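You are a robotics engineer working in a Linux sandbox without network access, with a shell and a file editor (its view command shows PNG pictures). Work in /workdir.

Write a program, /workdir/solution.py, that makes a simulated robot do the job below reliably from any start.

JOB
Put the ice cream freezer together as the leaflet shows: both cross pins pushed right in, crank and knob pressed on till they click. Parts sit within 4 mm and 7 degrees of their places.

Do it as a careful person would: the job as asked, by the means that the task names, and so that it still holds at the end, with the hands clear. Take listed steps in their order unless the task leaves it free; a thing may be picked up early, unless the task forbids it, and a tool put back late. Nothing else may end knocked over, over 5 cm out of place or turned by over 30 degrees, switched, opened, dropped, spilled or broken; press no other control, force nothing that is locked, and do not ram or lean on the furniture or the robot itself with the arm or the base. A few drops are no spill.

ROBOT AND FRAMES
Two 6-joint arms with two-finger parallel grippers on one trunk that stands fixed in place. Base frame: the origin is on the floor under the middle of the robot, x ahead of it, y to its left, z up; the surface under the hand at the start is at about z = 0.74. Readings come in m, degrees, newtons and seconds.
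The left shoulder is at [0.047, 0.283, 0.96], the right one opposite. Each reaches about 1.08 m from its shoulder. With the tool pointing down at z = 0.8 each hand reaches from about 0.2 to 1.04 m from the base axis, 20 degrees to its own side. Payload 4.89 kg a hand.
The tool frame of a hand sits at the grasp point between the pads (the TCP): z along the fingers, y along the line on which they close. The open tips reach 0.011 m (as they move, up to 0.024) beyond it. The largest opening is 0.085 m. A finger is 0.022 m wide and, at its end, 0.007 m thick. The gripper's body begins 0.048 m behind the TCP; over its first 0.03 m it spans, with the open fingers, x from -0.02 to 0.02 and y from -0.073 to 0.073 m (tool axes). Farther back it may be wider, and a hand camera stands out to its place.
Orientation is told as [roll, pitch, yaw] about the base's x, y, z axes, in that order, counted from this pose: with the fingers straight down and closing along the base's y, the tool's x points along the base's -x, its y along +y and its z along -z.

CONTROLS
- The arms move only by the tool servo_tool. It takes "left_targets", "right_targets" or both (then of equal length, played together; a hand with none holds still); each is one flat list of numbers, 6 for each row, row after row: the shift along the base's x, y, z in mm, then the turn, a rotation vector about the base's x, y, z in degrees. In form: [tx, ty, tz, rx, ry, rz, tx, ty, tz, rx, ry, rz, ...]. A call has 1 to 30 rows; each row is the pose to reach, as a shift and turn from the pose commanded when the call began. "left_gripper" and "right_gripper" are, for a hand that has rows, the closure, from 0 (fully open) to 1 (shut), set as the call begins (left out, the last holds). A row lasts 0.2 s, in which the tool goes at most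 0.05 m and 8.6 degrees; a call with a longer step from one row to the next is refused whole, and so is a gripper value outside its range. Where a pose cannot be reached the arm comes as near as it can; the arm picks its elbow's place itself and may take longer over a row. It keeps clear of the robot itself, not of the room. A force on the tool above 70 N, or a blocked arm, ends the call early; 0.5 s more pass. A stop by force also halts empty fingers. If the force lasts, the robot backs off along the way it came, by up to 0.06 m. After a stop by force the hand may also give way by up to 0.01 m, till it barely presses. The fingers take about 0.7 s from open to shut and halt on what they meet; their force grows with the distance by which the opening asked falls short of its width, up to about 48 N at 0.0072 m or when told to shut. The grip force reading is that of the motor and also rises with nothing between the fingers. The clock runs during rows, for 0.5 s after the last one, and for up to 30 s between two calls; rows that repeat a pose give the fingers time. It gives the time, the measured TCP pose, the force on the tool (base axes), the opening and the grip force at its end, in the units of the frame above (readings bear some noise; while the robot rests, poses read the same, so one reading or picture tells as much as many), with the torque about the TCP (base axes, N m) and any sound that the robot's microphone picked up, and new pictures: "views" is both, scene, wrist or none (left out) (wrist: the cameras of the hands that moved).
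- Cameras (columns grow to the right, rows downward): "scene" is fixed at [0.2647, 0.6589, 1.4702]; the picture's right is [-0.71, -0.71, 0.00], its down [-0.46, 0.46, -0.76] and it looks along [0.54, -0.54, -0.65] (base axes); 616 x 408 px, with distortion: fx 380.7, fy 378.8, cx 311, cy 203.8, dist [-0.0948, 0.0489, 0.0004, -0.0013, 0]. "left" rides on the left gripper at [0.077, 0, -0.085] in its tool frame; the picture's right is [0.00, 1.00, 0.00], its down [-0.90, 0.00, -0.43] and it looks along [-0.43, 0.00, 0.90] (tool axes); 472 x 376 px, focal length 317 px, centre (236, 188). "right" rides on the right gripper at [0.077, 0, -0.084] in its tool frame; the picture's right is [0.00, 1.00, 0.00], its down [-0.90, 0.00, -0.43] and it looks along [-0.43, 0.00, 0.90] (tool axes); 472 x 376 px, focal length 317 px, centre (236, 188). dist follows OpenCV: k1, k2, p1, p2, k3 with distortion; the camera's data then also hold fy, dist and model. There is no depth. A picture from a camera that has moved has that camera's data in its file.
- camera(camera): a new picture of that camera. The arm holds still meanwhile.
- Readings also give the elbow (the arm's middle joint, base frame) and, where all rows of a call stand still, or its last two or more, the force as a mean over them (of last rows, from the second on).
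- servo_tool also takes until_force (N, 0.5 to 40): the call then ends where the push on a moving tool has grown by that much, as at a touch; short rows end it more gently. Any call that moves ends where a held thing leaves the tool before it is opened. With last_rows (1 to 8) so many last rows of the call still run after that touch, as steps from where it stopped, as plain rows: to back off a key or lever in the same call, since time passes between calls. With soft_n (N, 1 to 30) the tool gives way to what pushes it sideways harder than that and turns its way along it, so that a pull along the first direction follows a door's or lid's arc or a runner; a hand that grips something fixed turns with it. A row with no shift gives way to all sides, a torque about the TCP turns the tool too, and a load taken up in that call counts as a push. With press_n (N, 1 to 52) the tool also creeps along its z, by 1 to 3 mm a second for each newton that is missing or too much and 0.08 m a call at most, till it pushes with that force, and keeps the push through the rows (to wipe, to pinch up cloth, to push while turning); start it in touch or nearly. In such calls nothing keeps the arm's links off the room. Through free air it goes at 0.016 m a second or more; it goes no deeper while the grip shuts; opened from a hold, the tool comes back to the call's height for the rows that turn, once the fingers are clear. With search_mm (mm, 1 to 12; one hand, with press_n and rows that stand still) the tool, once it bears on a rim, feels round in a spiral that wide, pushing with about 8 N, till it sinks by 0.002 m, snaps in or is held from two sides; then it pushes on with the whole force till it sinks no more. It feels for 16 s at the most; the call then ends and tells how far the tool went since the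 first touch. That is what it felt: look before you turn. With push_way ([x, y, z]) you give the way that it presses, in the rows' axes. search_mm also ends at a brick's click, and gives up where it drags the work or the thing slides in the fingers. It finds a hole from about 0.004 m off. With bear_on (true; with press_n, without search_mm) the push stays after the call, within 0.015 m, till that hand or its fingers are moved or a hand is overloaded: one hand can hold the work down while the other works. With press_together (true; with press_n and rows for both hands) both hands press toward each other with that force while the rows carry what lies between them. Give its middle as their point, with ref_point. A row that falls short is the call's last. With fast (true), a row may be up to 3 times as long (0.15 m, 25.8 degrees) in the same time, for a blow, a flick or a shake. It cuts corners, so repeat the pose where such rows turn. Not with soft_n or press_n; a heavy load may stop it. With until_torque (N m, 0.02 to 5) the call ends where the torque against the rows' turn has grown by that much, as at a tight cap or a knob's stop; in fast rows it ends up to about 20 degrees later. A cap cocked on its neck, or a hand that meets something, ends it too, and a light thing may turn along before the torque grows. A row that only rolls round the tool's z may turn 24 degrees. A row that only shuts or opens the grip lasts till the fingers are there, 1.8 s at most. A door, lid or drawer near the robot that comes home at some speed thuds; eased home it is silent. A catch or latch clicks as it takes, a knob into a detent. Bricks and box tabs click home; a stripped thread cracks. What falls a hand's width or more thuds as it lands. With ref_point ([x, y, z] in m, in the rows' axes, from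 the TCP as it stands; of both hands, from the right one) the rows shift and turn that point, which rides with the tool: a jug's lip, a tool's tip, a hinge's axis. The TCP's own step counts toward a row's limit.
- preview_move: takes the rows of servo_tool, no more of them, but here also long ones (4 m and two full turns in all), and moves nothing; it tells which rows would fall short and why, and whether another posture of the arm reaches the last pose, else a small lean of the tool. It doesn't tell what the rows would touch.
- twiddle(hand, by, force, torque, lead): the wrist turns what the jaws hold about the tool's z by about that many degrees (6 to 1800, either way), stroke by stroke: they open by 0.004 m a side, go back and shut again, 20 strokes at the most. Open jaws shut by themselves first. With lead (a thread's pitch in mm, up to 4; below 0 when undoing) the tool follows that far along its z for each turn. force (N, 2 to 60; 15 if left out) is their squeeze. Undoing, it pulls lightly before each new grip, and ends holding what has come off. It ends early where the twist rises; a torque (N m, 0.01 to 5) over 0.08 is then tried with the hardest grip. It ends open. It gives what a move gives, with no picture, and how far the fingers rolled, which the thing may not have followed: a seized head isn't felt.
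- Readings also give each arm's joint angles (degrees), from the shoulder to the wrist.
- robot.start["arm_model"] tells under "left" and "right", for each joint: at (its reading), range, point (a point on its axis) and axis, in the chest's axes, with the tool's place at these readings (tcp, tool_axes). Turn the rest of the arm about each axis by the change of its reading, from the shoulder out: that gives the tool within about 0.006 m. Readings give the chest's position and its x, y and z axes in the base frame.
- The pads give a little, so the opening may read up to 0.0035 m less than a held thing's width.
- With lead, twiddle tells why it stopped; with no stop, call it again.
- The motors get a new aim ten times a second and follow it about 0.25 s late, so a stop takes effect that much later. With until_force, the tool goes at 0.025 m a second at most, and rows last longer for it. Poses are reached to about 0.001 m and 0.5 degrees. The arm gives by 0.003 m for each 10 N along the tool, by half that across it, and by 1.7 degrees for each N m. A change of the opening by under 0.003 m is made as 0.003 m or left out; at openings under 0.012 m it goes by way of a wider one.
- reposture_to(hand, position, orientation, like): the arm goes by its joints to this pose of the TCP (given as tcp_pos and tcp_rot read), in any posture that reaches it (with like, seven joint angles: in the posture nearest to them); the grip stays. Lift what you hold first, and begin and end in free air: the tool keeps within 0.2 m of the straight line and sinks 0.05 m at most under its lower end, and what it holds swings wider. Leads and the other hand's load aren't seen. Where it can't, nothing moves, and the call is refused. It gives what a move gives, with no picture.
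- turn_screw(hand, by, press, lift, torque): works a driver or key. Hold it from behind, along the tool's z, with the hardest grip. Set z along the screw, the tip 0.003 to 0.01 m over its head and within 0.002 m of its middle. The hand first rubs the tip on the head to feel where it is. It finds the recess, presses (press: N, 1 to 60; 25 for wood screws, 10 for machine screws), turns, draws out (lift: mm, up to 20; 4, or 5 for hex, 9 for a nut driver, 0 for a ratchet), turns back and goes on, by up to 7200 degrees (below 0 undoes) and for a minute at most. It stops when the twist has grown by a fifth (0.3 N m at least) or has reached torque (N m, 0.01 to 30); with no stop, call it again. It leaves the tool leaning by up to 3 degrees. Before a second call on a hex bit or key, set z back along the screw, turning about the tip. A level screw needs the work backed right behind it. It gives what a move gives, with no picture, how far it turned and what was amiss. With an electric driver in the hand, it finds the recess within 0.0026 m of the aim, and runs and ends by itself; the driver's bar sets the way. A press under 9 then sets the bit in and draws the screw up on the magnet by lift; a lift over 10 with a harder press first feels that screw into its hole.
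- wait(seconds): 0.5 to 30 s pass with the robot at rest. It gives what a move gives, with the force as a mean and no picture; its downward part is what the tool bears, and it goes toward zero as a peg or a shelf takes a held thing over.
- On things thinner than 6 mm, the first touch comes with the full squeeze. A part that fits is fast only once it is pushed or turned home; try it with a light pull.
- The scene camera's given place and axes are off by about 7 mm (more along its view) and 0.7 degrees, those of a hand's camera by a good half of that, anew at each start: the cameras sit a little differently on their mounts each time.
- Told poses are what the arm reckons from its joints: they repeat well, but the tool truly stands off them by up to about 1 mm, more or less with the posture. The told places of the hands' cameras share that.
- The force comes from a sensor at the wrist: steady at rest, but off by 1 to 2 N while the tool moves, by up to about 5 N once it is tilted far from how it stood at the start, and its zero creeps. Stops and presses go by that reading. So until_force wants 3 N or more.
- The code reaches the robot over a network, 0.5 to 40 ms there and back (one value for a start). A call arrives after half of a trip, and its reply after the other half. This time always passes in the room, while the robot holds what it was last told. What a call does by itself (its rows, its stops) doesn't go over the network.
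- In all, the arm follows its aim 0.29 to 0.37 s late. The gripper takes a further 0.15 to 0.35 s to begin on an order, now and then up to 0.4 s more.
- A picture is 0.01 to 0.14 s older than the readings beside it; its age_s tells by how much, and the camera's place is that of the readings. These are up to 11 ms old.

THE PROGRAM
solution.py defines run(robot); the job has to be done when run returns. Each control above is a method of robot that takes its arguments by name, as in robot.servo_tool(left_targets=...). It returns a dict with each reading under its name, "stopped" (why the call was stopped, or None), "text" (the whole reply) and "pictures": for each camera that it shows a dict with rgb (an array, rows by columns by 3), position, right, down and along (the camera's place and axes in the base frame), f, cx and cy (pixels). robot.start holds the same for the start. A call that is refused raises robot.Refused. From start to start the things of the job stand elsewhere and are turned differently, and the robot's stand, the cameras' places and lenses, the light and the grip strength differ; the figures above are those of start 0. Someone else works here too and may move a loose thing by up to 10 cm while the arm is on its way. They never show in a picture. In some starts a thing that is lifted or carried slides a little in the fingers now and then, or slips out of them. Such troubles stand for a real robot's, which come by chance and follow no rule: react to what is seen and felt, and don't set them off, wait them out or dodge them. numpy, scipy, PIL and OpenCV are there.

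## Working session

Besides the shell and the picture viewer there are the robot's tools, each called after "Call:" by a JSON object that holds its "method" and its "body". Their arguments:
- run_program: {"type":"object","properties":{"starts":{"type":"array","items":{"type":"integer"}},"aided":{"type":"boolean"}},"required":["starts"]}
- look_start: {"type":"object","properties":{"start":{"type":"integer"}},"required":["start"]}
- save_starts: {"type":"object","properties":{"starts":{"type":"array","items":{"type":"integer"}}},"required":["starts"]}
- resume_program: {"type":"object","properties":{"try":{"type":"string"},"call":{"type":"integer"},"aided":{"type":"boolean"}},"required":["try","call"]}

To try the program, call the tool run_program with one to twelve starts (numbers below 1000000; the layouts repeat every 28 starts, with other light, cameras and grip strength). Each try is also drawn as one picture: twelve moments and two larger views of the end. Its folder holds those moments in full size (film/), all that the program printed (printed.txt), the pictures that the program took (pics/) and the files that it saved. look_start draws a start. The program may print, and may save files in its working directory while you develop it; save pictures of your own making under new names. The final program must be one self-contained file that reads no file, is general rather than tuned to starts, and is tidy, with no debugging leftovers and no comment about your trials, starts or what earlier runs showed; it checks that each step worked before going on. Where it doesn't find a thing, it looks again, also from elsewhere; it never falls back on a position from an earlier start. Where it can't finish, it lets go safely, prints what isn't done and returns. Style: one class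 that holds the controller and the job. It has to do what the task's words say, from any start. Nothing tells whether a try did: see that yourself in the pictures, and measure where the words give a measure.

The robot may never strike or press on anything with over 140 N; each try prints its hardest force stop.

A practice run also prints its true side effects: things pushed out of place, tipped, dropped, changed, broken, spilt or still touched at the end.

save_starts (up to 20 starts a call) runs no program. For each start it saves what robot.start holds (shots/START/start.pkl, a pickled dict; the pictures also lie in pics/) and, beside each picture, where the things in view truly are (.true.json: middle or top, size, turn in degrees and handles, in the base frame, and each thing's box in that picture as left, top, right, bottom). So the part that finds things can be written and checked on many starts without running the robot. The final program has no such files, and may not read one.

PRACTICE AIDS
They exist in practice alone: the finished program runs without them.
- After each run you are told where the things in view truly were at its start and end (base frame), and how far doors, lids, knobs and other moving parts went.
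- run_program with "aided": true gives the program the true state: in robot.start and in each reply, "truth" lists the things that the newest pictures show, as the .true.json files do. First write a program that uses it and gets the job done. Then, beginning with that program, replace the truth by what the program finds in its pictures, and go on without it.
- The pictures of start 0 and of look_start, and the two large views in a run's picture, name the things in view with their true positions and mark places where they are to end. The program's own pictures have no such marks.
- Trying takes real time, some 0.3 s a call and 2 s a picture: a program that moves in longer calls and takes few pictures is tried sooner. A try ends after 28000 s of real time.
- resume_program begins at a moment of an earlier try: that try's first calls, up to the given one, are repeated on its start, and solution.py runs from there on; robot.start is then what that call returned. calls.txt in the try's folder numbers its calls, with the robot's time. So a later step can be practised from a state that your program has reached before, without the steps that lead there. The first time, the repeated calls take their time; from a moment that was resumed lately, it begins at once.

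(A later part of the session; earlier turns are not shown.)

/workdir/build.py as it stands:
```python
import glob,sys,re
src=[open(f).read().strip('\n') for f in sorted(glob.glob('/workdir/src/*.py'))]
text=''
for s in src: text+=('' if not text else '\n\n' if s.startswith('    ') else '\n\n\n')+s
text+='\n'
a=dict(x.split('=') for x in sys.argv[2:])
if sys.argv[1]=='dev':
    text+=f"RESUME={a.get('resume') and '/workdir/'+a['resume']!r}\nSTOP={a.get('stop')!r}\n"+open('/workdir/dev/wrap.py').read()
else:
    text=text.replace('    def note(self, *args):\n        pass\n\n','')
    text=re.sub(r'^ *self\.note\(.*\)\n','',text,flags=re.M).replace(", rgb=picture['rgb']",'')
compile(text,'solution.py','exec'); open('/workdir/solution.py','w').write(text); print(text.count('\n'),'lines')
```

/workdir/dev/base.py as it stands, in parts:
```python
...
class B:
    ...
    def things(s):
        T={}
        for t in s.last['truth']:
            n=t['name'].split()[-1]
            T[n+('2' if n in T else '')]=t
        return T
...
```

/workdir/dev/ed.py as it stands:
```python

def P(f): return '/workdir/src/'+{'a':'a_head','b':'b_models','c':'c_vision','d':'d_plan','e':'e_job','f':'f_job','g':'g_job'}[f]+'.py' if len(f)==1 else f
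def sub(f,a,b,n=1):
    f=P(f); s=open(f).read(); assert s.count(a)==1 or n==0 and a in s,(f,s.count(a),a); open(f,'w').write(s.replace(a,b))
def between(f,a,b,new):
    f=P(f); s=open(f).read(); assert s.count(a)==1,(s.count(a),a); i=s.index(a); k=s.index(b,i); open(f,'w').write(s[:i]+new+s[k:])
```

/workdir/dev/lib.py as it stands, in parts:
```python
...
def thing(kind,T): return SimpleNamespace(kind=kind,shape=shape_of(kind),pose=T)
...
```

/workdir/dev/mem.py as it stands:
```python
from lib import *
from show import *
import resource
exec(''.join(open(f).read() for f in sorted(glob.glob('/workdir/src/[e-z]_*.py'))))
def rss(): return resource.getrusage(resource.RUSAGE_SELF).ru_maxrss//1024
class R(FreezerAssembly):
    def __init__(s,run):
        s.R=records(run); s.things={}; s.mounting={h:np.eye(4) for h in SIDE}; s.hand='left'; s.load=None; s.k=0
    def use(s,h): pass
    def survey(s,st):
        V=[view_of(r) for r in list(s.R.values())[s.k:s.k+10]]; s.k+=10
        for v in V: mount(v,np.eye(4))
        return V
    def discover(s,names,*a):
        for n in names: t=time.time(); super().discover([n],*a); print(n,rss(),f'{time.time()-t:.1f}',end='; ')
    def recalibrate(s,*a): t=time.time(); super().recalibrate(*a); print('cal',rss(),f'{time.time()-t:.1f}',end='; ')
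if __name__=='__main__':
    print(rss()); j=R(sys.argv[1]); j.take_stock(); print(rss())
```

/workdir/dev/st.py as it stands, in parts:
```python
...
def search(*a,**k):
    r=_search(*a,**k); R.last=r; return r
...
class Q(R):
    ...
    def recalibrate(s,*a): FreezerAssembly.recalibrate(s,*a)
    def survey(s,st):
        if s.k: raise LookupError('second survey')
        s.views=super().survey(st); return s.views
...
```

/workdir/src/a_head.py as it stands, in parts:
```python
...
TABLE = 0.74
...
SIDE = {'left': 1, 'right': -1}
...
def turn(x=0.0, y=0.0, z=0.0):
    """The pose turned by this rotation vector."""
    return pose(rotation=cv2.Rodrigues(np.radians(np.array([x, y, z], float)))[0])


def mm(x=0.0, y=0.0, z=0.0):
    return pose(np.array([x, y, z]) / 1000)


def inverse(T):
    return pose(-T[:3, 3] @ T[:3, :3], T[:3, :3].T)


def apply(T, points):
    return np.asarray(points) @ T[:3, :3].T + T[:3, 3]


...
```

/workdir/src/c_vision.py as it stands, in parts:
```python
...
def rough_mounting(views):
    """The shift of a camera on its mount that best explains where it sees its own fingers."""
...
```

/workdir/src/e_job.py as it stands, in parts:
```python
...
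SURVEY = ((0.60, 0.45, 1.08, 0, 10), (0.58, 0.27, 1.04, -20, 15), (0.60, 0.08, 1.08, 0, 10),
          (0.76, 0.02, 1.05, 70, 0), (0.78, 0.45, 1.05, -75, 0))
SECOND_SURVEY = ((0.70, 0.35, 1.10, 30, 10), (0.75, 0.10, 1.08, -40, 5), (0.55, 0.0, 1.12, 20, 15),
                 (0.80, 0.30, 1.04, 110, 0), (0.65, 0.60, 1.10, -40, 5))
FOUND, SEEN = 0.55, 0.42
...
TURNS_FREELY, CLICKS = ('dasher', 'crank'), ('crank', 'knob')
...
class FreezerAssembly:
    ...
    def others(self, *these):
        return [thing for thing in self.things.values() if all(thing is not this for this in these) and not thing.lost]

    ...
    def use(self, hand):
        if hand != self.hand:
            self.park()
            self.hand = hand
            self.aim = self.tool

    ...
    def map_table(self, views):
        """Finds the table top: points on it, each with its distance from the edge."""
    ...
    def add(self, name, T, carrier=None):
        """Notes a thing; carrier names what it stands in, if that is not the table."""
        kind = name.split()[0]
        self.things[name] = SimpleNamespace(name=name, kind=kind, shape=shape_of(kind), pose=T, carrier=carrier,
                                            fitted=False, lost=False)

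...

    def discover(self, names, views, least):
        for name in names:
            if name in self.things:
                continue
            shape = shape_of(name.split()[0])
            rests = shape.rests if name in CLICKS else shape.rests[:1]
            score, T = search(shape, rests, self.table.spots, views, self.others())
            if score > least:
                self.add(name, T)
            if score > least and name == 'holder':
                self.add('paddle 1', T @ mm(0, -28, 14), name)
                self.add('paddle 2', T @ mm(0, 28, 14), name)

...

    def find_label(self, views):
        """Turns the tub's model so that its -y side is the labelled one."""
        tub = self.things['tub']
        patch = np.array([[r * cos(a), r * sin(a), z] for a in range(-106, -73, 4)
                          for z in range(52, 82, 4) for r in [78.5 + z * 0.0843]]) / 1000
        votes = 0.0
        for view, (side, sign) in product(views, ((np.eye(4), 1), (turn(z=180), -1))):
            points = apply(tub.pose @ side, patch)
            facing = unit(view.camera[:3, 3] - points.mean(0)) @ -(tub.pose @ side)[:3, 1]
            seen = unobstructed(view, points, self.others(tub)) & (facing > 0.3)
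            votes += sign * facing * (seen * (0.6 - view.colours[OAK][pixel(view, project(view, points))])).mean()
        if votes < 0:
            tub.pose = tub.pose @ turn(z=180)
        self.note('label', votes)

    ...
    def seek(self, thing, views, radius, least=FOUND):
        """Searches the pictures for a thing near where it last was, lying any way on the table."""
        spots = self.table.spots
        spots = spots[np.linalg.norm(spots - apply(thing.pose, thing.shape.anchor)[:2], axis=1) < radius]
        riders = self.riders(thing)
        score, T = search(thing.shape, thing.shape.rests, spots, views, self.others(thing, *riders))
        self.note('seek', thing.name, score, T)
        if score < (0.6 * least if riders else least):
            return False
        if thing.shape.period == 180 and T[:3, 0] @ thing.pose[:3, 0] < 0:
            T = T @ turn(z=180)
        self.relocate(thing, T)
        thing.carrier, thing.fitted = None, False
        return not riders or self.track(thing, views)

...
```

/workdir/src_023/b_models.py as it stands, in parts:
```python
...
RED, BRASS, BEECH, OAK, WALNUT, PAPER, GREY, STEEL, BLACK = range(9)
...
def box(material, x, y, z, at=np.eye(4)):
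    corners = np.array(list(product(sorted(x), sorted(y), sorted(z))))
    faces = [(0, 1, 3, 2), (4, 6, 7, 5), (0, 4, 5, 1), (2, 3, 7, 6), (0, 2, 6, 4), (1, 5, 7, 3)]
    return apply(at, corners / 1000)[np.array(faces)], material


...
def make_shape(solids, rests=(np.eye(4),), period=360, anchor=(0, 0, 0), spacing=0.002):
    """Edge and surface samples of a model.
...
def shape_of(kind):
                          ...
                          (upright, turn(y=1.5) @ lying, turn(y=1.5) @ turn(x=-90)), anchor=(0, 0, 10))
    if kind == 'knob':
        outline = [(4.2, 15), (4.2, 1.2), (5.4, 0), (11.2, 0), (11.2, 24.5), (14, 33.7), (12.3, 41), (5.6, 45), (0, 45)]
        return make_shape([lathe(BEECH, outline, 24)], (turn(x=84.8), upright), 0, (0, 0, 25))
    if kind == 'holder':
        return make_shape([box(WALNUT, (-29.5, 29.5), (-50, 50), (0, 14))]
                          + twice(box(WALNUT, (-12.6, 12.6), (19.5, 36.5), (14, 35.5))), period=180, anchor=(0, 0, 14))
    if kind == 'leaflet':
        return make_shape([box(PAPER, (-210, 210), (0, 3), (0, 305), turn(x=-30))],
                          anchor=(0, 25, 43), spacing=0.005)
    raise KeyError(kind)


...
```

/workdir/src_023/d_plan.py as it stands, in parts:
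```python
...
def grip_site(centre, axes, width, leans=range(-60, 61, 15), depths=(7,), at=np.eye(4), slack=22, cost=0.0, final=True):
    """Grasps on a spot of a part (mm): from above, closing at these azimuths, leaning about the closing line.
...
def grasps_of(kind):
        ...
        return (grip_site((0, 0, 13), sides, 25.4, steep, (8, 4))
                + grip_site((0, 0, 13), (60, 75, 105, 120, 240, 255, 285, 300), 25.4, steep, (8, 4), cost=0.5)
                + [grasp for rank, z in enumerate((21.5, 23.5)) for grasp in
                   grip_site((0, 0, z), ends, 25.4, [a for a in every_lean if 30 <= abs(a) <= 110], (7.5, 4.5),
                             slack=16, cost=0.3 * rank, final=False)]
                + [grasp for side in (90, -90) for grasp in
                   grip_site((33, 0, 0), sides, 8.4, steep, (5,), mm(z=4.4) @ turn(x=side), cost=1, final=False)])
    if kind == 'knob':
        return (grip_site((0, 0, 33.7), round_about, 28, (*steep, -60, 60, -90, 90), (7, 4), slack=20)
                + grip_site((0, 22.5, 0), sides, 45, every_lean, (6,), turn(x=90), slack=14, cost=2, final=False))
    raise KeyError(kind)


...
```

```bash
cd /workdir/dev; cat > e1.py <<'EOF'
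from ed import *
sub('b','''        return make_shape([box(PAPER, (-210, 210), (0, 3), (0, 305), turn(x=-30))],
                          anchor=(0, 25, 43), spacing=0.005)''','''        # It faces the robot, give or take 60 degrees.
        return make_shape([box(PAPER, (-210, 210), (0, 3), (0, 305), turn(x=-30))],
                          [turn(z=-150)], 120, (0, 25, 43), 0.005)''')
between('e',"    def discover(self, names, views, least):","    def find_label",'''    def open_spots(self, thing_kind):
        """Where on the table such a thing can be: the leaflet well in from the edge, the parts not behind it."""
        spots = self.table.spots
        if thing_kind == 'leaflet':
            return spots[self.table.inset > 0.05]
        if 'leaflet' in self.things:
            x, y, _ = apply(inverse(self.things['leaflet'].pose), np.c_[spots, np.full(len(spots), TABLE)]).T
            spots = spots[(abs(x) > 0.22) | (y < 0)]
        return spots

    def discover(self, names, views, least):
        for name in names:
            if name in self.things:
                continue
            kind = name.split()[0]
            rests = shape_of(kind).rests[:None if kind in CLICKS else 1]
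            score, T = search(shape_of(kind), rests, self.open_spots(kind), views, self.others())
            if score > least:
                self.add(name, T)
            if score > least and name == 'holder':
                self.add('paddle 1', T @ mm(0, -28, 14), name)
                self.add('paddle 2', T @ mm(0, 28, 14), name)

    def take_stock(self):
        """Calibrates the cameras and finds the table and all that is on it."""
        rounds = ((('tub', 'leaflet'), 0.4), (('frame', 'can'), 0.5), (('lid', 'holder', 'dasher'), 0.5),
                  (('crank', 'pin 1', 'pin 2', 'knob'), FOUND))
        names = [name for group, _ in rounds for name in group]
        self.use('left')
        views = self.survey(SURVEY)
        for hand in SIDE:
            self.mounting[hand] = rough_mounting([view for view in views if view.hand == hand])
        self.recalibrate(views, (6, 4))
        self.map_table(views)
        for group, least in rounds:
            self.discover(group, views, least)
            self.recalibrate(views, (6, 4, 2.5))
        if any(name not in self.things for name in names):
            second = self.survey(SECOND_SURVEY)
            self.discover(names, second, FOUND)
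            views += second
            self.discover(names, views, 0.4)
            self.recalibrate(views, (4, 2.5))
        missing = [name for name in names if name not in self.things]
        if missing:
            raise LookupError('not found: ' + ', '.join(missing))
        self.find_label(views)

''')
sub('e',"        spots = self.table.spots\n        spots = spots[np.linalg.norm","        spots = self.open_spots(thing.kind)\n        spots = spots[np.linalg.norm")
sub('e',"thing_kind","kind",0)
sub('d','''        return (grip_site((0, 0, 33.7), round_about, 28, (*steep, -60, 60, -90, 90), (7, 4), slack=20)
''','''        return (grip_site((0, 0, 33.7), round_about, 28, range(-20, 21, 10), (7, 4), slack=20)
                + grip_site((0, 0, 33.7), round_about, 28, [a for a in range(-90, 91, 10) if abs(a) > 20], (7, 4),
                            slack=20, final=False)
''')
EOF
python e1.py; ls ../runs | tr '\n' ' '; ls -d ../runs/02[3458]_*/ | OMP_NUM_THREADS=1 timeout 570 xargs -P 2 -n 1 sh -c 'python st.py ${0%/}'
```

```text
002_start1 004_start0 005_start0 006_start3 007_start3 008_start1 009_start1 010_start1 011_start1 012_start1 013_start1 014_start0 014_start1 014_start10 014_start11 014_start2 014_start3 014_start4 014_start5 014_start6 014_start7 014_start8 014_start9 015_start2 015_start9 016_start0 017_start0 018_start2 018_start9 019_start0 019_start1 019_start3 019_start4 019_start5 019_start6 019_start7 019_start8 020_start0 021_start1 022_start1 023_start0 023_start1 023_start2 023_start4 024_start33 025_start31 025_start34 025_start35 025_start36 025_start37 025_start38 025_start39 025_start40 026_start38 027_start38 028_start41 028_start42 028_start43 028_start44 028_start45 028_start46 028_start47 028_start48 028_start49 023:0 tub 0.77; leaf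 0.80 ?; fram 0.84; can 0.87; lid 0.89; hold 0.65; dash 0.84; cran 0.61; pin 1 0.89; pin 2 0.79; knob 0.83 50s
023:1 tub 0.74; leaf 0.84 ?; fram 0.83; can 0.88; lid 0.95; hold 0.65; dash 0.83; cran 0.69; pin 1 0.87; pin 2 0.86; knob 0.89 52s
023:2 tub 0.78; leaf 0.90 !17; fram 0.89; can 0.82; lid 0.91; hold 0.58; dash 0.68; cran 0.76; pin 1 0.88; pin 2 0.82; knob 0.88 49s
023:4 tub 0.85; leaf 0.94 !18; fram 0.90; can 0.84; lid 0.87; hold 0.62; dash 0.81; cran 0.70; pin 1 0.92; pin 2 0.89; knob 0.92 58s
024:33 tub 0.61; leaf 0.84 ?; fram 0.87; can 0.85; lid 0.89; hold 0.70; dash 0.79; cran 0.80; pin 1 0.88; pin 2 0.83; knob 0.90 48s
025:31 tub 0.82; leaf 0.90 !16; fram 0.83; can 0.82; lid 0.86; hold 0.60; dash 0.80; cran 0.67; pin 1 0.79; pin 2 0.73; knob 0.91 45s
025:34 tub 0.80; leaf 0.84 !15; fram 0.78; can 0.86; lid 0.92; hold 0.59; dash 0.70; cran 0.67; pin 1 0.88; pin 2 0.86; knob 0.92 37s
025:35 tub 0.88; leaf 0.90 !19; fram 0.88; can 0.91; lid 0.93; hold 0.57; dash 0.76; cran 0.70; pin 1 0.91; pin 2 0.89; knob 0.91 52s
025:36 tub 0.81; leaf 0.88 !19; fram 0.82; can 0.78; lid 0.84; hold 0.53; dash 0.76; cran 0.59; pin 1 0.90; pin 2 0.88; knob 0.86 38s
025:37 tub 0.76; leaf 0.90 !17; fram 0.85; can 0.83; lid 0.88; hold 0.62; dash 0.84; cran 0.78; pin 1 0.90; pin 2 0.87; knob 0.91 41s
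025:38 tub 0.86; leaf 0.92 !16; fram 0.84; can 0.86; lid 0.91; hold 0.68; dash 0.69; cran 0.71; pin 1 0.90; pin 2 0.82; knob 0.88 45s
025:39 tub 0.75; leaf 0.85 ?; fram 0.82; can 0.79; lid 0.83; hold 0.58; dash 0.75; cran 0.70; pin 1 0.88; pin 2 0.86; knob 0.96 48s
025:40 tub 0.74; leaf 0.76 !20; fram 0.85; can 0.87; lid 0.94; hold 0.64; dash 0.87; cran 0.65; pin 1 0.88; pin 2 0.86; knob 0.91 55s
028:41 tub 0.75; leaf 0.86 !21; fram 0.86; can 0.89; lid 0.93; hold 0.58; dash 0.88; cran 0.73; pin 1 0.87; pin 2 0.78; knob 0.91 54s
028:42 tub 0.76; leaf 0.85 !19; fram 0.85; can 0.86; lid 0.91; hold 0.64; dash 0.85; cran 0.64; pin 1 0.89; pin 2 0.84; knob 0.91 45s
028:43 tub 0.78; leaf 0.88 !19; fram 0.89; can 0.83; lid 0.93; hold 0.67; dash 0.75; cran 0.70; pin 1 0.93; pin 2 0.90; knob 0.96 44s
028:44 tub 0.73; leaf 0.86 ?; fram 0.78; can 0.80; lid 0.88; hold 0.60; dash 0.69; cran 0.58; pin 1 0.85; pin 2 0.84; knob 0.83 48s
028:45 tub 0.62; leaf 0.80 ?; fram 0.87; can 0.83; lid 0.84; hold 0.60; dash 0.82; cran 0.66; pin 1 0.89; pin 2 0.77; knob 0.88 52s
028:46 tub 0.81; leaf 0.92 !18; fram 0.84; can 0.83; lid 0.93; hold 0.57; dash 0.81; cran 0.66; pin 1 0.89; pin 2 0.86; knob 0.93 47s
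028:47 tub 0.75; leaf 0.82 ?; fram 0.80; can 0.80; lid 0.90; hold 0.55; dash 0.78; cran 0.70; pin 1 0.83; pin 2 0.80; knob 0.90 55s
028:48 tub 0.75; leaf 0.86 !17; fram 0.86; can 0.80; lid 0.91; hold 0.58; dash 0.83; cran 0.72; pin 1 0.84; pin 2 0.82; knob 0.93 43s
028:49 tub 0.81; leaf 0.88 ?; fram 0.77; can 0.84; lid 0.88; hold 0.63; dash 0.75; cran 0.70; pin 1 0.83; pin 2 0.83; knob 0.93 42s
```

```bash
cd /workdir && wc -l src/*.py && python build.py dev && ls runs | tail -20 && cat dev/sum.sh
```

```text
   93 src/a_head.py
  217 src/b_models.py
  327 src/c_vision.py
  175 src/d_plan.py
  399 src/e_job.py
  180 src/f_job.py
  400 src/g_job.py
 1791 total
1885 lines
024_start33
025_start31
025_start34
025_start35
025_start36
025_start37
025_start38
025_start39
025_start40
026_start38
027_start38
028_start41
028_start42
028_start43
028_start44
028_start45
028_start46
028_start47
028_start48
028_start49
#!/bin/bash
# short summary of run folders: troubles, retried inserts, poor seat checks
for d in "$@"; do echo "== $d"; grep -E "!!!!|seek|DRAG" $d/log.txt | cut -c1-120; awk '/ insert /{v=$NF; lim=($3=="paddle")?62:($3=="crank"||$3=="knob")?8:($3=="pin")?3:4; if(v>=lim)print}' $d/log.txt; grep -E " seated " $d/log.txt | awk '{for(i=1;i<=NF;i++) if($i=="|"){ if($(i-3)<0.5||$(i-1)>4||$(i-2)<0.15) print; break}}' | cut -c1-100; grep -E " align " $d/log.txt | awk '{if($4>3.5||$4<-3.5)print}'; grep -E " pressed (pin|paddle)" $d/log.txt; done
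```

```bash
cd /workdir && cat src/g_job.py
```

```text
    # ---- handling

    def grip(self, thing, move):
        """Closes the fingers on a thing, unless it turns out to have been moved. Returns whether it is held."""
        self.use(move.hand)
        grasp, planned = move.grasp, thing.pose
        self.travel(within_reach(self.hand, shifted(planned @ grasp.pose @ mm(z=-BACK), UP * 0.1)), MAX_OPENING)
        views = []
        for near in (False, True):
            if near:
                self.travel(thing.pose @ grasp.pose @ mm(z=-BACK), grasp.opening)
            views.append(self.look())
            moved = self.review(views[-1:], thing)
            if not self.track(thing, views[-1:]):
                self.refind(thing)
                return False
            if moved or abs(apply(thing.pose, thing.shape.corners) - apply(planned, thing.shape.corners)).max() > 0.01:
                return False
        self.track(thing, views, (3, 3, 2.5))
        target = thing.pose @ grasp.pose
        if self.go(target @ mm(z=-BACK), target, until_force=5) and gap(self.tool, target)[0] > 3:
            self.go(target @ mm(z=-BACK))
            raise RuntimeError(f'the fingers met something on the way to the {thing.name}')
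        self.set_fingers(0)
        self.note('closed', self.opening * 1000, grasp.width * 1000)
        if abs(self.opening + 0.0007 - grasp.width) > 0.0025:
            self.let_go(grasp.opening)
            raise RuntimeError(f'the fingers missed the {thing.name}')
        view = self.look()
        self.load, self.grasp, self.origin = thing, grasp, SimpleNamespace(**vars(thing))
        self.in_hand = inverse(view.tool) @ thing.pose
        self.in_hand[1, 3] -= apply(self.in_hand, grasp.pivot)[1]
        T = fit(thing.shape, view.tool @ self.in_hand, [view], self.others(thing), GRIPPED, self.grip_frame(view.tool))
        self.note('gripped', agreement(thing.shape, T, [view], self.others(thing))[0], difference(T, view.tool @ self.in_hand))
        self.in_hand = inverse(view.tool) @ T
        return True

    def pick(self, thing, move):
        """Grips a thing and lifts it. Returns whether it is held."""
        if not self.grip(thing, move):
            return False
        thing.carrier, thing.fitted = None, False
        self.go(shifted(self.aim, UP * LIFT), step=0.01)
        self.measure_load(self.look())
        return True

    def refind(self, thing):
        """Looks for a thing that is not where it was expected."""
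        if thing.carrier:
            views = self.look_at(apply(thing.pose, thing.shape.middle), 0.33, 2)
            self.follow(self.things['tub' if thing.fitted else thing.carrier], views)
            if self.track(thing, views):
                return
        self.locate(thing)

    def grip_frame(self, tool):
        """Axes at the held spot: level, along the closing line, and upward."""
        closing = tool[:3, 1]
        level = unit(np.cross(closing, UP))
        return pose(apply(tool @ self.in_hand, self.grasp.pivot), np.stack([level, closing, np.cross(level, closing)], 1))

    def check_hold(self):
        """Notices a part that has slipped out, and where it will have fallen."""
        thing = self.load
        if self.opening > self.grasp.width - 0.0045 and 'left the tool' not in (self.reading['stopped'] or ''):
            return
        self.load = None
        if np.linalg.norm((thing.pose - self.origin.pose)[:2, 3]) < 0.01:
            vars(thing).update(vars(self.origin))
        elif thing.name in ORDER and thing.kind != 'pin' and np.linalg.norm((thing.pose - self.seat(thing)[0])[:2, 3]) < 0.01:
            self.settle(thing, np.eye(4))
        else:
            thing.lost = True
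        self.go(within_reach(self.hand, shifted(self.aim, UP * 0.04)))
        raise RuntimeError(f'the {thing.name} slipped out')

    def measure_load(self, view):
        """Sees whether the held part has slid or turned in the fingers."""
        self.check_hold()
        load, tool = self.load, view.tool
        shape, others, frame = load.shape, self.others(load), self.grip_frame(tool)
        prior = T = tool @ self.in_hand
        overhang = abs(apply(inverse(frame) @ prior, shape.middle)[0])
        swing = np.array([0, 0, 0, 0, min(8, 600 * overhang), 0])
        sagged, spread = SAGGED + swing, SLID + swing
        if load.kind == 'paddle' and overhang < 0.02:
            sagged = spread = np.array([0.1, 0.1, 4, 0.1, 0.1, 0.1])
        score = steady = agreement(shape, prior, [view], others)[0]
        for freedom, gain in ((sagged, 0.05), (spread, 0.15)):
            guess = fit(shape, prior, [view], others, freedom, frame, (9, 5, 2.5))
            better = agreement(shape, guess, [view], others)[0]
            if better > max(score + gain, 0.45):
                T, score = guess, better
        if score < 0.6:
            slides = grid((-3 * spread[0], 3.1 * spread[0]), (-36, 9), 1.5 * spread[0]) / 1000 @ frame[:3, [0, 2]].T
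            turned = [frame @ turn(y=angle) @ inverse(frame) @ prior for angle in np.linspace(-4, 4, 21) * spread[4]]
            T = better_match(shape, T, [(R[:3, :3], apply(R, shape.anchor) + slides) for R in turned],
                             [view], others, spread, frame)
        self.note('load', load.name, steady, *([] if T is prior else [agreement(shape, T, [view], others)[0], difference(inverse(frame) @ T @ mm(*1000 * self.grasp.pivot), inverse(frame) @ prior @ mm(*1000 * self.grasp.pivot))]))
        self.in_hand, load.pose = inverse(tool) @ T, T

    def let_go(self, opening):
        self.load = None
        self.set_fingers(opening)
        self.go(self.aim @ mm(z=-BACK), step=0.015)

    def set_down(self, T):
        thing = self.load
        self.travel(shifted(T, UP * LIFT) @ inverse(self.in_hand))
        self.measure_load(self.look())
        target = T @ inverse(self.in_hand)
        self.go(shifted(target, UP * 0.012), shifted(target, -UP * 0.004), until_force=8 if thing.kind == 'tub' else 4)
        self.note('set', difference(thing.pose, T))
        self.let_go(self.grasp.opening)
        thing.pose = levelled(thing.shape, T, TABLE)
        thing.lost = not self.follow(thing, [self.look()])

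    def drag(self, thing):
        """Draws a thing that the fingers cannot take hold of away from its nearest neighbour."""
        points, cloud = apply(thing.pose, thing.shape.cloud), self.cloud(self.others(thing))
        middle = apply(thing.pose, thing.shape.middle)
        spot = points[(points[:, 2] - 0.1 * np.linalg.norm(points - middle, axis=1)).argmax()]
        away = np.r_[unit(middle[:2] - cloud[cKDTree(cloud[:, :2]).query(middle[:2])[1], :2]) * 0.04, 0]
        if thing.carrier or self.table.inset[cKDTree(self.table.spots).query((middle + away)[:2])[1]] < 0.02:
            raise RuntimeError(f'there is no way to take the {thing.name}')
        hand, tool = self.poke(thing, spot, UP, away)
        self.use(hand)
        self.travel(shifted(tool, UP * 0.02), 0)
        self.go(shifted(tool, -UP * 0.002), until_force=3)
        self.go(shifted(self.aim, away), step=0.004, press_n=4, push_way=[0, 0, -1])
        self.go(shifted(self.aim, UP * 0.03))
        thing.pose, thing.lost = shifted(thing.pose, away), True

    def settle(self, thing, twin):
        """Notes that a part has gone into its seat."""
        thing.pose, thing.fitted = self.seat(thing)[0] @ twin, True
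        thing.carrier = GOES_ON[thing.kind] if thing.kind in ('paddle', 'knob') else 'tub'

    def sight_seat(self, thing, view):
        """Measures the held part and what it goes onto in one picture."""
        self.measure_load(view)
        tub = self.things['tub']
        if not self.track(tub, [view]) and self.review([view]):
            raise RuntimeError('something has been moved')
        if thing.kind in GOES_ON:
            self.track(self.things[GOES_ON[thing.kind]], [view])

    def insert(self, twin):
        """Brings the held part into its seat and lets go."""
        thing = self.load
        free, aim, goal, enough = FITTINGS[thing.kind]
        touch = 3 if thing.kind == 'pin' else 4
        # A paddle leans a little outward, so that the finger passes the dasher's shaft.
        lean = turn(y=(-1.3 if thing.name.endswith('1') else 1.3) * (thing.kind == 'paddle'))

        def tool_at(out, aside=0):
            seat, way = self.seat(thing)
            return shifted(seat @ lean @ twin @ inverse(self.in_hand), (way * out + aside) / 1000)

        def depth():
            return 1000 * (self.tool - tool_at(0))[:3, 3] @ way

        def push(to, force, step=0.005):
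            return self.go(shifted(self.aim, way * (to - depth()) / 1000), step=step, until_force=force, soft_n=1)

        def work_in():
            if thing.kind == 'pin' and push(32, touch, 0.002):
                return
            for _ in range(3):
                if not push(goal, touch) or depth() < goal + 3 or thing.kind not in ('pin', 'paddle') and depth() > 20:
                    break
            for radius in (1.5, 2.5, 3.5):
                if thing.kind == 'frame' and 2.5 < depth() < 24:
                    self.stir(tool_at(depth(), (self.things['tub'].pose - self.seat(thing)[0])[:3, 3] * [1000, 1000, 0]), radius, 4)
            if thing.kind == 'lid' and depth() < 10:
                self.stir(self.aim, 1, 14)
            if thing.kind not in ('pin', 'paddle', 'lid') and depth() < enough + 2:
                push(goal, 10)

        self.travel(tool_at(free))
        self.sight_seat(thing, self.look())
        self.go(tool_at(free), tool_at(aim), until_force=touch)
        self.clicked = False
        for offset in ((0, 0), (0, 0), (1.5, 0), (-1.5, 0), (0, 1.5), (0, -1.5), (3, 0), (-3, 0)):
            view = self.look()
            self.sight_seat(thing, view)
            way = self.seat(thing)[1]
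            across = unit(np.cross(way, view.camera[:3, 2]))
            self.go(tool_at(aim, np.array(offset) @ [np.cross(across, way), across]), until_force=touch)
            work_in()
            self.sight_seat(thing, self.look())
            out = self.distance_out(thing, twin)
            self.note('insert', thing.name, out)
            if out < enough:
                self.settle(thing, twin)
                self.let_go(self.release_opening(self.grasp))
                return
            self.go(shifted(self.aim, way * max(0, aim - depth()) / 1000), step=0.01)
        self.go(shifted(self.aim, way * (free - aim) / 1000))
        raise RuntimeError(f'the {thing.name} does not go in')

    def stir(self, centre, radius, force):
        """Presses down while circling, so that an edge that has caught comes free."""
        circle = [shifted(centre, radius / 1000 * np.array([cos(a), sin(a), 0])) for a in range(0, 361, 30)]
        self.play(circle + [centre] * 3, press_n=force, push_way=[0, 0, -1])

    def distance_out(self, thing, twin=np.eye(4)):
        """How far (mm) a part's highest-standing corner is out of its seat."""
        seat, way = self.seat(thing)
        return 1000 * ((apply(thing.pose, thing.shape.corners) - apply(seat @ twin, thing.shape.corners)) @ way).max()

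    def standing_out(self, thing, views):
        """How far (mm) the pictures show a fitted part out of its seat; None if they do not show it."""
        seat, way = self.seat(thing)
        shape, others = shape_of('paddle ends') if thing.kind == 'paddle' else thing.shape, self.others(thing)
        spread = SEATED + np.r_[2 * abs(way), 0, 0, 0]
        T = fit(shape, thing.pose, views, others, spread)
        if agreement(shape, T, views, others)[0] < 0.7:
            places = apply(thing.pose, shape.anchor) + np.outer(np.arange(0, FITTINGS[thing.kind][1]) / 1000, way)
            T = better_match(shape, T, [(T[:3, :3], places)], views, others, spread)
        score, amount = agreement(shape, T, views, others)
        out = 1000 * (apply(T, shape.middle) - apply(seat, shape.middle)) @ way
        self.note('seated', thing.name, score, amount, out)
        if amount < 0.1 or score < SEEN:
            return None
        self.relocate(thing, T)
        return out

    def press(self, thing):
        """Presses a part home with the shut fingertips, the crank and the knob until they click."""
        seat, way = self.seat(thing)
        ends = apply(thing.pose, thing.shape.corners[np.linalg.norm(thing.shape.corners[:, :2], axis=1) < 0.015])
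        hand, tool = self.poke(thing, ends[ends @ way > (ends @ way).max() - 0.001].mean(0), way)
        home = shifted(tool, way * ((apply(seat, thing.shape.middle) - apply(thing.pose, thing.shape.middle)) @ way))
        self.use(hand)
        self.travel(shifted(tool, way * 0.02), 0)
        self.go(shifted(home, -way * 0.005), until_force=3 if thing.kind == 'pin' else 6)
        out = 1000 * (self.tool - home)[:3, 3] @ way
        for force in (12, 22, 32, 42, 52):
            if thing.kind in CLICKS and not self.clicked:
                self.play([self.aim] * 8, press_n=force, push_way=(-way).tolist())
                out = 1000 * (self.tool - home)[:3, 3] @ way
        self.note('pressed', thing.name, out, self.clicked)
        self.go(shifted(self.aim, way * 0.02), step=0.01)
        thing.pose = shifted(thing.pose, (home - tool)[:3, 3] + way * max(0, out) / 1000)
        if out > 2.5 or thing.kind in CLICKS and not self.clicked and self.setbacks < 2:
            raise RuntimeError(f'the {thing.name} is not home yet')
        if thing.kind in CLICKS and not self.clicked:
            print(f'The {thing.name} goes no deeper, but no click was heard.')

    def align(self, thing, views):
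        """Turns the dasher or the crank in line with the frame's seats. Returns whether it already is."""
        self.track(thing, views)
        period = thing.shape.period
        error = (difference(thing.pose, self.seat(thing)[0])[5] + period / 2) % period - period / 2
        self.note('align', thing.name, error)
        move = abs(error) > 4.5 and self.plan(thing, [(thing.pose @ turn(z=-error), 0)])
        if move and self.grip(thing, move):
            held = self.tool @ self.in_hand
            self.load = None
            self.play([held @ turn(z=-angle) @ inverse(self.in_hand) for angle in np.linspace(0, error, 25)])
            self.relocate(thing, thing.pose @ turn(z=-error))
            self.let_go(self.release_opening(self.grasp))
        return not move

    def put_back(self):
        """Sets whatever the hand holds down on a free spot."""
        thing = self.load
        cloud, options = self.cloud(self.others(thing)), [(np.inf, 0, None)]
        for T, cost in self.stands(thing, hand=self.hand) + [(self.origin.pose, 2)] * (not self.origin.carrier):
            drop = max(0, 0.002 - headroom(T @ inverse(self.in_hand), self.grasp.opening))
            T = shifted(T, UP * drop)
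            tool = T @ inverse(self.in_hand)
            cost += 200 * drop + max(strain(self.hand, tool), strain(self.hand, shifted(tool, UP * LIFT)))
            if np.isfinite(cost):
                cost += self.crowding(thing, T, self.hand, self.grasp, None, cloud)
                options.append((cost + self.chance.uniform(0, 0.5 * self.setbacks), len(options), T))
        if min(options)[2] is None:
            raise LookupError(f'there is no place to put the {thing.name} down')
        self.set_down(min(options)[2])

    # ---- steps

    def persist(self, step, *arguments):
        """Repeats a step until it reports success."""
        self.setbacks, shaken = 0, False
        for _ in range(30):
            try:
                if self.load:
                    self.check_hold()
                    self.put_back()
                lost = [thing for thing in self.things.values() if thing.lost]
                if lost:
                    self.locate(lost[0])
                elif shaken:
                    shaken, tub = False, self.things['tub']
                    tub.lost = not self.follow(tub, self.look_at(apply(tub.pose, tub.shape.anchor), 0.38, 2))
                elif step(*arguments):
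                    return
            except (RuntimeError, self.robot.Refused) as trouble:
                print(f'Trying again: {trouble}')
                self.setbacks, shaken = self.setbacks + 1, True
                if self.setbacks > 8:
                    break
        raise LookupError('too many attempts')

    def place_tub(self):
        """Stands the tub where both hands can work on it, with its label toward the robot."""
        tub = self.things['tub']
        site, blockers = self.work_site()
        self.note('site', site[:2, 3], [thing.name for thing in blockers])
        if site is tub.pose:
            self.travel(tool_pose(tub.pose[:3, 3] + [-0.19, 0, 0.21], 0, 25), MAX_OPENING)
            self.find_label([self.look()])
            return site is tub.pose
        for thing in blockers:
            move = self.plan(thing, self.stands(thing, [SimpleNamespace(shape=tub.shape, pose=site)]))
            if move:
                break
        else:
            thing, move = tub, self.next_move(tub, self.stands(tub) if blockers else [(site, 0)])
        if move is None:
            raise RuntimeError('there is no way to take the tub')
        if self.pick(thing, move):
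            self.set_down(move.target)
        return False

    def install(self, name):
        """Takes the next step toward having a part in its seat. Returns whether it is seen to be there."""
        thing = self.things[name]
        if thing.fitted:
            views = [self.look()]
            out = self.standing_out(thing, views)
            if out is None:
                views = self.look_at(apply(thing.pose, thing.shape.middle) + UP * 0.05, 0.28, 2)
                self.follow(self.things['tub'], views)
                out = self.standing_out(thing, views)
            if out is None:
                thing.lost = True
                raise RuntimeError(f'the {name} is not in its seat')
            if thing.kind in CLICKS and not self.clicked or thing.kind in ('paddle', 'pin') and out > 2.5:
                self.press(thing)
                views, out = [self.look()], 0
            if out < 6 or thing.kind in CLICKS:
                turning = [other for other in (thing, self.things[thing.carrier]) if other.kind in TURNS_FREELY]
                return all(self.align(other, views) for other in turning)
        seat, way = self.seat(thing)
        move = self.next_move(thing, [(seat @ twin, 0) for twin in self.twins(thing)], way)
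        if move is None:
            self.drag(thing)
        elif self.pick(thing, move):
            if move.last:
                self.insert(inverse(seat) @ move.target)
            else:
                self.set_down(move.target)
        return False

    def inspect(self):
        """Steps back to look at the finished freezer. Returns whether the pins are still right in."""
        tub = self.things['tub']
        self.use('left')
        self.travel(tool_pose(tub.pose[:3, 3] + [-0.24, 0, 0.32], 0, 20), MAX_OPENING)
        views = [self.look()]
        self.track(tub, views)
        proud = [pin for pin in self.things.values() if pin.kind == 'pin' and (self.standing_out(pin, views) or 0) > 5]
        for pin in proud:
            self.press(pin)
        return not proud

    def give_up(self):
        """Lets go of anything still held and takes the hand clear."""
        troubles = LookupError, RuntimeError, self.robot.Refused
        with suppress(*troubles):
            if self.load:
                self.put_back()
        with suppress(*troubles):
            if self.load:
                self.go(shifted(self.aim, -UP * (self.aim[2, 3] - TABLE)), until_force=5)
                self.let_go(self.grasp.opening)
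        with suppress(*troubles):
            self.go(within_reach(self.hand, shifted(self.aim, UP * 0.05)), until_force=12)
            self.park()

    def run(self):
        to_do = list(ORDER)
        try:
            self.take_stock()
            self.persist(self.place_tub)
            while to_do:
                self.persist(self.install, to_do[0])
                to_do.pop(0)
            self.persist(self.inspect)
            print('The freezer is put together.')
        except (LookupError, RuntimeError, self.robot.Refused) as trouble:
            print(f'Stopped ({trouble}). Not done: {", ".join(to_do) or "the last check"}.')
            self.give_up()


def run(robot):
    FreezerAssembly(robot).run()
```

```bash
cd /workdir/dev && cat t5.py && (time (seq 0 27 | OMP_NUM_THREADS=1 xargs -P 2 -n 1 python t5.py)) 2>&1 | tail -70 | cut -c1-220
```

```text
from off import *
import re
def layout(st):
    TR={}
    for c in ['scene','right','left']:
        for t in json.load(open(f'../shots/{st}/pics/000_{c}.true.json'))['things']: TR[t['name'].split()[-1],tuple(t['centre'])]=t
    j=Off()
    rng=np.random.default_rng(st); n={}
    for (k,_),t in TR.items():
        if k in('holder','leaflet'): continue
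        P=truepose(k,t); T=P[0]
        if T is None: R=turn(z=rng.uniform(0,360))@shape_of(k).rests[0]; T=shifted(R,np.r_[(t['centre']-apply(R,[0,0,0.0225]))[:2],0.74])
        n[k]=n.get(k,0)+1; j.add(k+(f' {n[k]}' if k in('pin','paddle') else ''),T,'holder' if k=='paddle' else None)
    a,b=j.things['paddle 1'].pose,j.things['paddle 2'].pose; j.add('holder',pose((*(a+b)[:2,3]/2,0.74),a[:3,:3]))
    c=np.vstack([apply(t.pose,t.shape.corners) for t in j.things.values()]); ty=j.things['tub'].pose[1,3]
    lf=[t for (k,_),t in TR.items() if k=='leaflet']; cy=j.things['frame'].pose[1,3]
    j.add('leaflet',pose((max(0.97,c[c[:,1]<-0.15,0].max()+0.02),min(-0.23,ty-0.33),0.74))@turn(z=-90))
    sp=grid((0.59,1.2),(-0.62,0.68),0.005); j.table=SimpleNamespace(spots=sp,inset=np.minimum(sp[:,0]-0.59,np.minimum(sp[:,1]+0.62,0.68-sp[:,1])))
    return j
VERB=os.environ.get('V')
if __name__=='__main__':
  for st in map(int,sys.argv[1:]):
    j=layout(st); t0=time.time(); j.run(); print(st,f'{time.time()-t0:.0f}s rows {j.rows}',' '.join(j.log if VERB or os.environ.get('A') else [x for x in j.log if not re.search(r'\[[lr]0 [0-4]\.',x)]),flush=True)
The freezer is put together.
1 11s rows 1232 site[0.71 0.05] site[0.71 0.05] lid[l0 -0.2] crank[r2 15.7] crank[r1 10.2] knob[r1 9.0] knob[r0 -0.3]
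The freezer is put together.
0 11s rows 1408 site[0.73 0.08]['dasher'] site[0.73 0.08] site[0.73 0.08] can[l0 -0.3] lid[l0 -0.2] crank[r2 16.0] crank[r1 10.3] knob[r1 8.7] knob[r0 -0.3]
The freezer is put together.
2 8s rows 1129 site[0.73 0.04]['can'] site[0.73 0.04] tub[l0 -0.0] site[0.73 0.04] can[l0 -0.3] lid[l0 -0.2] knob[r1 8.7] knob[r0 -0.3]
The freezer is put together.
3 10s rows 1243 site[0.75 0.06]['dasher'] site[0.75 0.06] tub[l0 -0.1] site[0.75 0.06] can[l0 -0.3] dasher[l0 -0.2] crank[r2 17.2] crank[r1 10.5]
The freezer is put together.
4 7s rows 1246 site[0.75 0.07] site[0.75 0.07] lid[l0 -0.2] crank[r2 16.9] crank[r1 11.1] knob[r1 8.8] knob[r0 -0.3]
The freezer is put together.
5 6s rows 1126 site[0.75 0.01] tub[r0 -0.2] site[0.75 0.01] can[r0 -0.1] lid[l0 -0.2] knob[r1 8.7] knob[r0 -0.3]
The freezer is put together.
6 10s rows 1157 site[0.73 0.05] site[0.73 0.05] can[l0 -0.3] lid[l0 -0.2] crank[r1 15.1] knob[r1 9.0] knob[r0 -0.2]
The freezer is put together.
7 10s rows 1347 site[ 0.72 -0.06]['can', 'pin 1'] site[ 0.72 -0.06]['pin 1'] site[ 0.72 -0.06] site[ 0.72 -0.06] dasher[l0 -0.1] lid[l0 -0.2] crank[r1 13.4] knob[r1 9.0] knob[r0 -0.3]
The freezer is put together.
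8 8s rows 1254 site[0.72 0.04]['pin 1'] site[0.72 0.04] tub[r0 -0.1] site[0.72 0.04] dasher[l0 -0.2] lid[l0 -0.2] crank[r1 11.1] knob[r1 10.1]
The freezer is put together.
9 7s rows 1199 site[0.72 0.  ]['pin 1', 'pin 2'] site[0.72 0.  ]['pin 2'] site[0.72 0.  ] tub[r0 -0.1] site[0.72 0.  ] dasher[l0 -0.2] lid[l0 -0.2] knob[r1 8.6] knob[r0 -0.3]
The freezer is put together.
10 6s rows 1181 site[0.73 0.11] site[0.73 0.11] lid[l0 -0.2] crank[r1 11.1] knob[r0 5.1]
The freezer is put together.
11 7s rows 1299 site[0.75 0.11]['can', 'pin 1'] site[0.75 0.11]['pin 1'] site[0.75 0.11] site[0.75 0.11] lid[l0 -0.2] crank[r1 13.5] knob[r0 -0.0]
The freezer is put together.
13 7s rows 1220 site[ 0.7  -0.02]['can', 'pin 1'] site[ 0.7  -0.02]['pin 1'] site[ 0.7  -0.02] tub[l0 -0.1] site[ 0.7  -0.02] can[l0 -0.3] dasher[l0 -0.3] lid[l0 -0.2] knob[r1 8.8] knob[r0 -0.3]
The freezer is put together.
12 12s rows 1493 site[ 0.72 -0.04]['can', 'dasher', 'pin 1'] site[ 0.72 -0.04]['dasher', 'pin 1'] site[ 0.72 -0.04]['pin 1'] site[ 0.72 -0.04] tub[l1 5.7] site[ 0.72 -0.04] tub[l0 -0.0] site[ 0.72 -0.04] can[l0 -0.3] lid
The freezer is put together.
14 8s rows 1237 site[0.77 0.06] site[0.77 0.06] can[r0 -0.1] pin 1[r1 9.5] crank[r1 11.3] knob[r1 8.7] knob[r0 -0.2]
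The freezer is put together.
15 8s rows 1138 site[0.76 0.08]['can'] site[0.76 0.08] tub[l0 -0.2] site[0.76 0.08] can[l0 -0.3] lid[l0 -0.2] crank[r1 13.6] knob[r0 -0.2]
The freezer is put together.
16 8s rows 1182 site[0.73 0.04] tub[r0 -0.1] site[0.73 0.04] can[r0 -0.0] lid[l0 -0.2] crank[r2 17.3] crank[r1 11.0] knob[r1 9.0] knob[r0 -0.3]
The freezer is put together.
18 6s rows 1130 site[0.72 0.03]['can'] site[0.72 0.03] site[0.72 0.03] can[l0 -0.3] dasher[l0 -0.2] lid[l0 -0.2] crank[r1 10.8] knob[r0 6.3]
The freezer is put together.
17 11s rows 1251 site[0.72 0.11] site[0.72 0.11] dasher[l0 -0.1] pin 1[r1 6.0] crank[r1 10.7] knob[r1 9.1] knob[r0 -0.3]
The freezer is put together.
19 6s rows 1218 site[0.73 0.1 ]['can', 'lid'] site[0.73 0.1 ]['lid'] site[0.73 0.1 ] tub[l0 -0.1] site[0.73 0.1 ] can[l0 -0.3] knob[r1 8.7] knob[r0 -0.3]
The freezer is put together.
20 8s rows 1204 site[0.76 0.01]['pin 1'] site[0.76 0.01] tub[r0 -0.1] site[0.76 0.01] can[r0 -0.1] lid[l0 -0.2] crank[r1 10.9] knob[r1 8.7] knob[r0 -0.3]
The freezer is put together.
21 7s rows 1237 site[0.75 0.07] tub[r0 -0.2] site[0.75 0.07] lid[l0 -0.2] crank[r2 16.6] crank[r1 10.7] knob[r1 8.5] knob[r0 -0.3]
The freezer is put together.
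22 6s rows 1078 site[0.75 0.02] tub[r0 -0.1] site[0.75 0.02] can[r0 -0.2] knob[r1 8.6] knob[r0 -0.3]
The freezer is put together.
24 8s rows 1220 site[0.75 0.05] tub[r0 -0.1] site[0.75 0.05] lid[l0 -0.2] crank[r2 16.0] crank[r1 10.4] knob[r1 9.5] knob[r0 -0.3]
The freezer is put together.
23 9s rows 1250 site[ 0.72 -0.02]['pin 1'] site[ 0.72 -0.02] tub[r0 -0.2] site[ 0.72 -0.02] can[r0 -0.0] lid[l0 -0.2] crank[r2 16.2] crank[r1 10.6] knob[r1 8.7] knob[r0 -0.3]
The freezer is put together.
25 8s rows 1244 site[0.73 0.  ]['dasher'] site[0.73 0.  ] tub[l0 -0.2] site[0.73 0.  ] can[l1 11.3] can[l0 -0.1] dasher[l0 -0.2] lid[l0 -0.2] crank[r1 11.5] knob[r1 8.6] knob[r0 -0.3]
The freezer is put together.
26 8s rows 1197 site[0.75 0.05]['can'] site[0.75 0.05] tub[l0 -0.0] site[0.75 0.05] can[l0 -0.3] lid[l0 -0.2] crank[r1 10.8] knob[r1 9.4] knob[r0 -0.3]
The freezer is put together.
27 7s rows 1233 site[0.72 0.01]['can'] site[0.72 0.01] tub[l0 -0.1] site[0.72 0.01] can[l0 -0.3] dasher[l0 -0.3] lid[l0 -0.2] crank[r1 13.7] knob[r1 8.7] knob[r0 -0.3]

real	2m10.845s
user	4m9.565s
sys	0m2.506s
```

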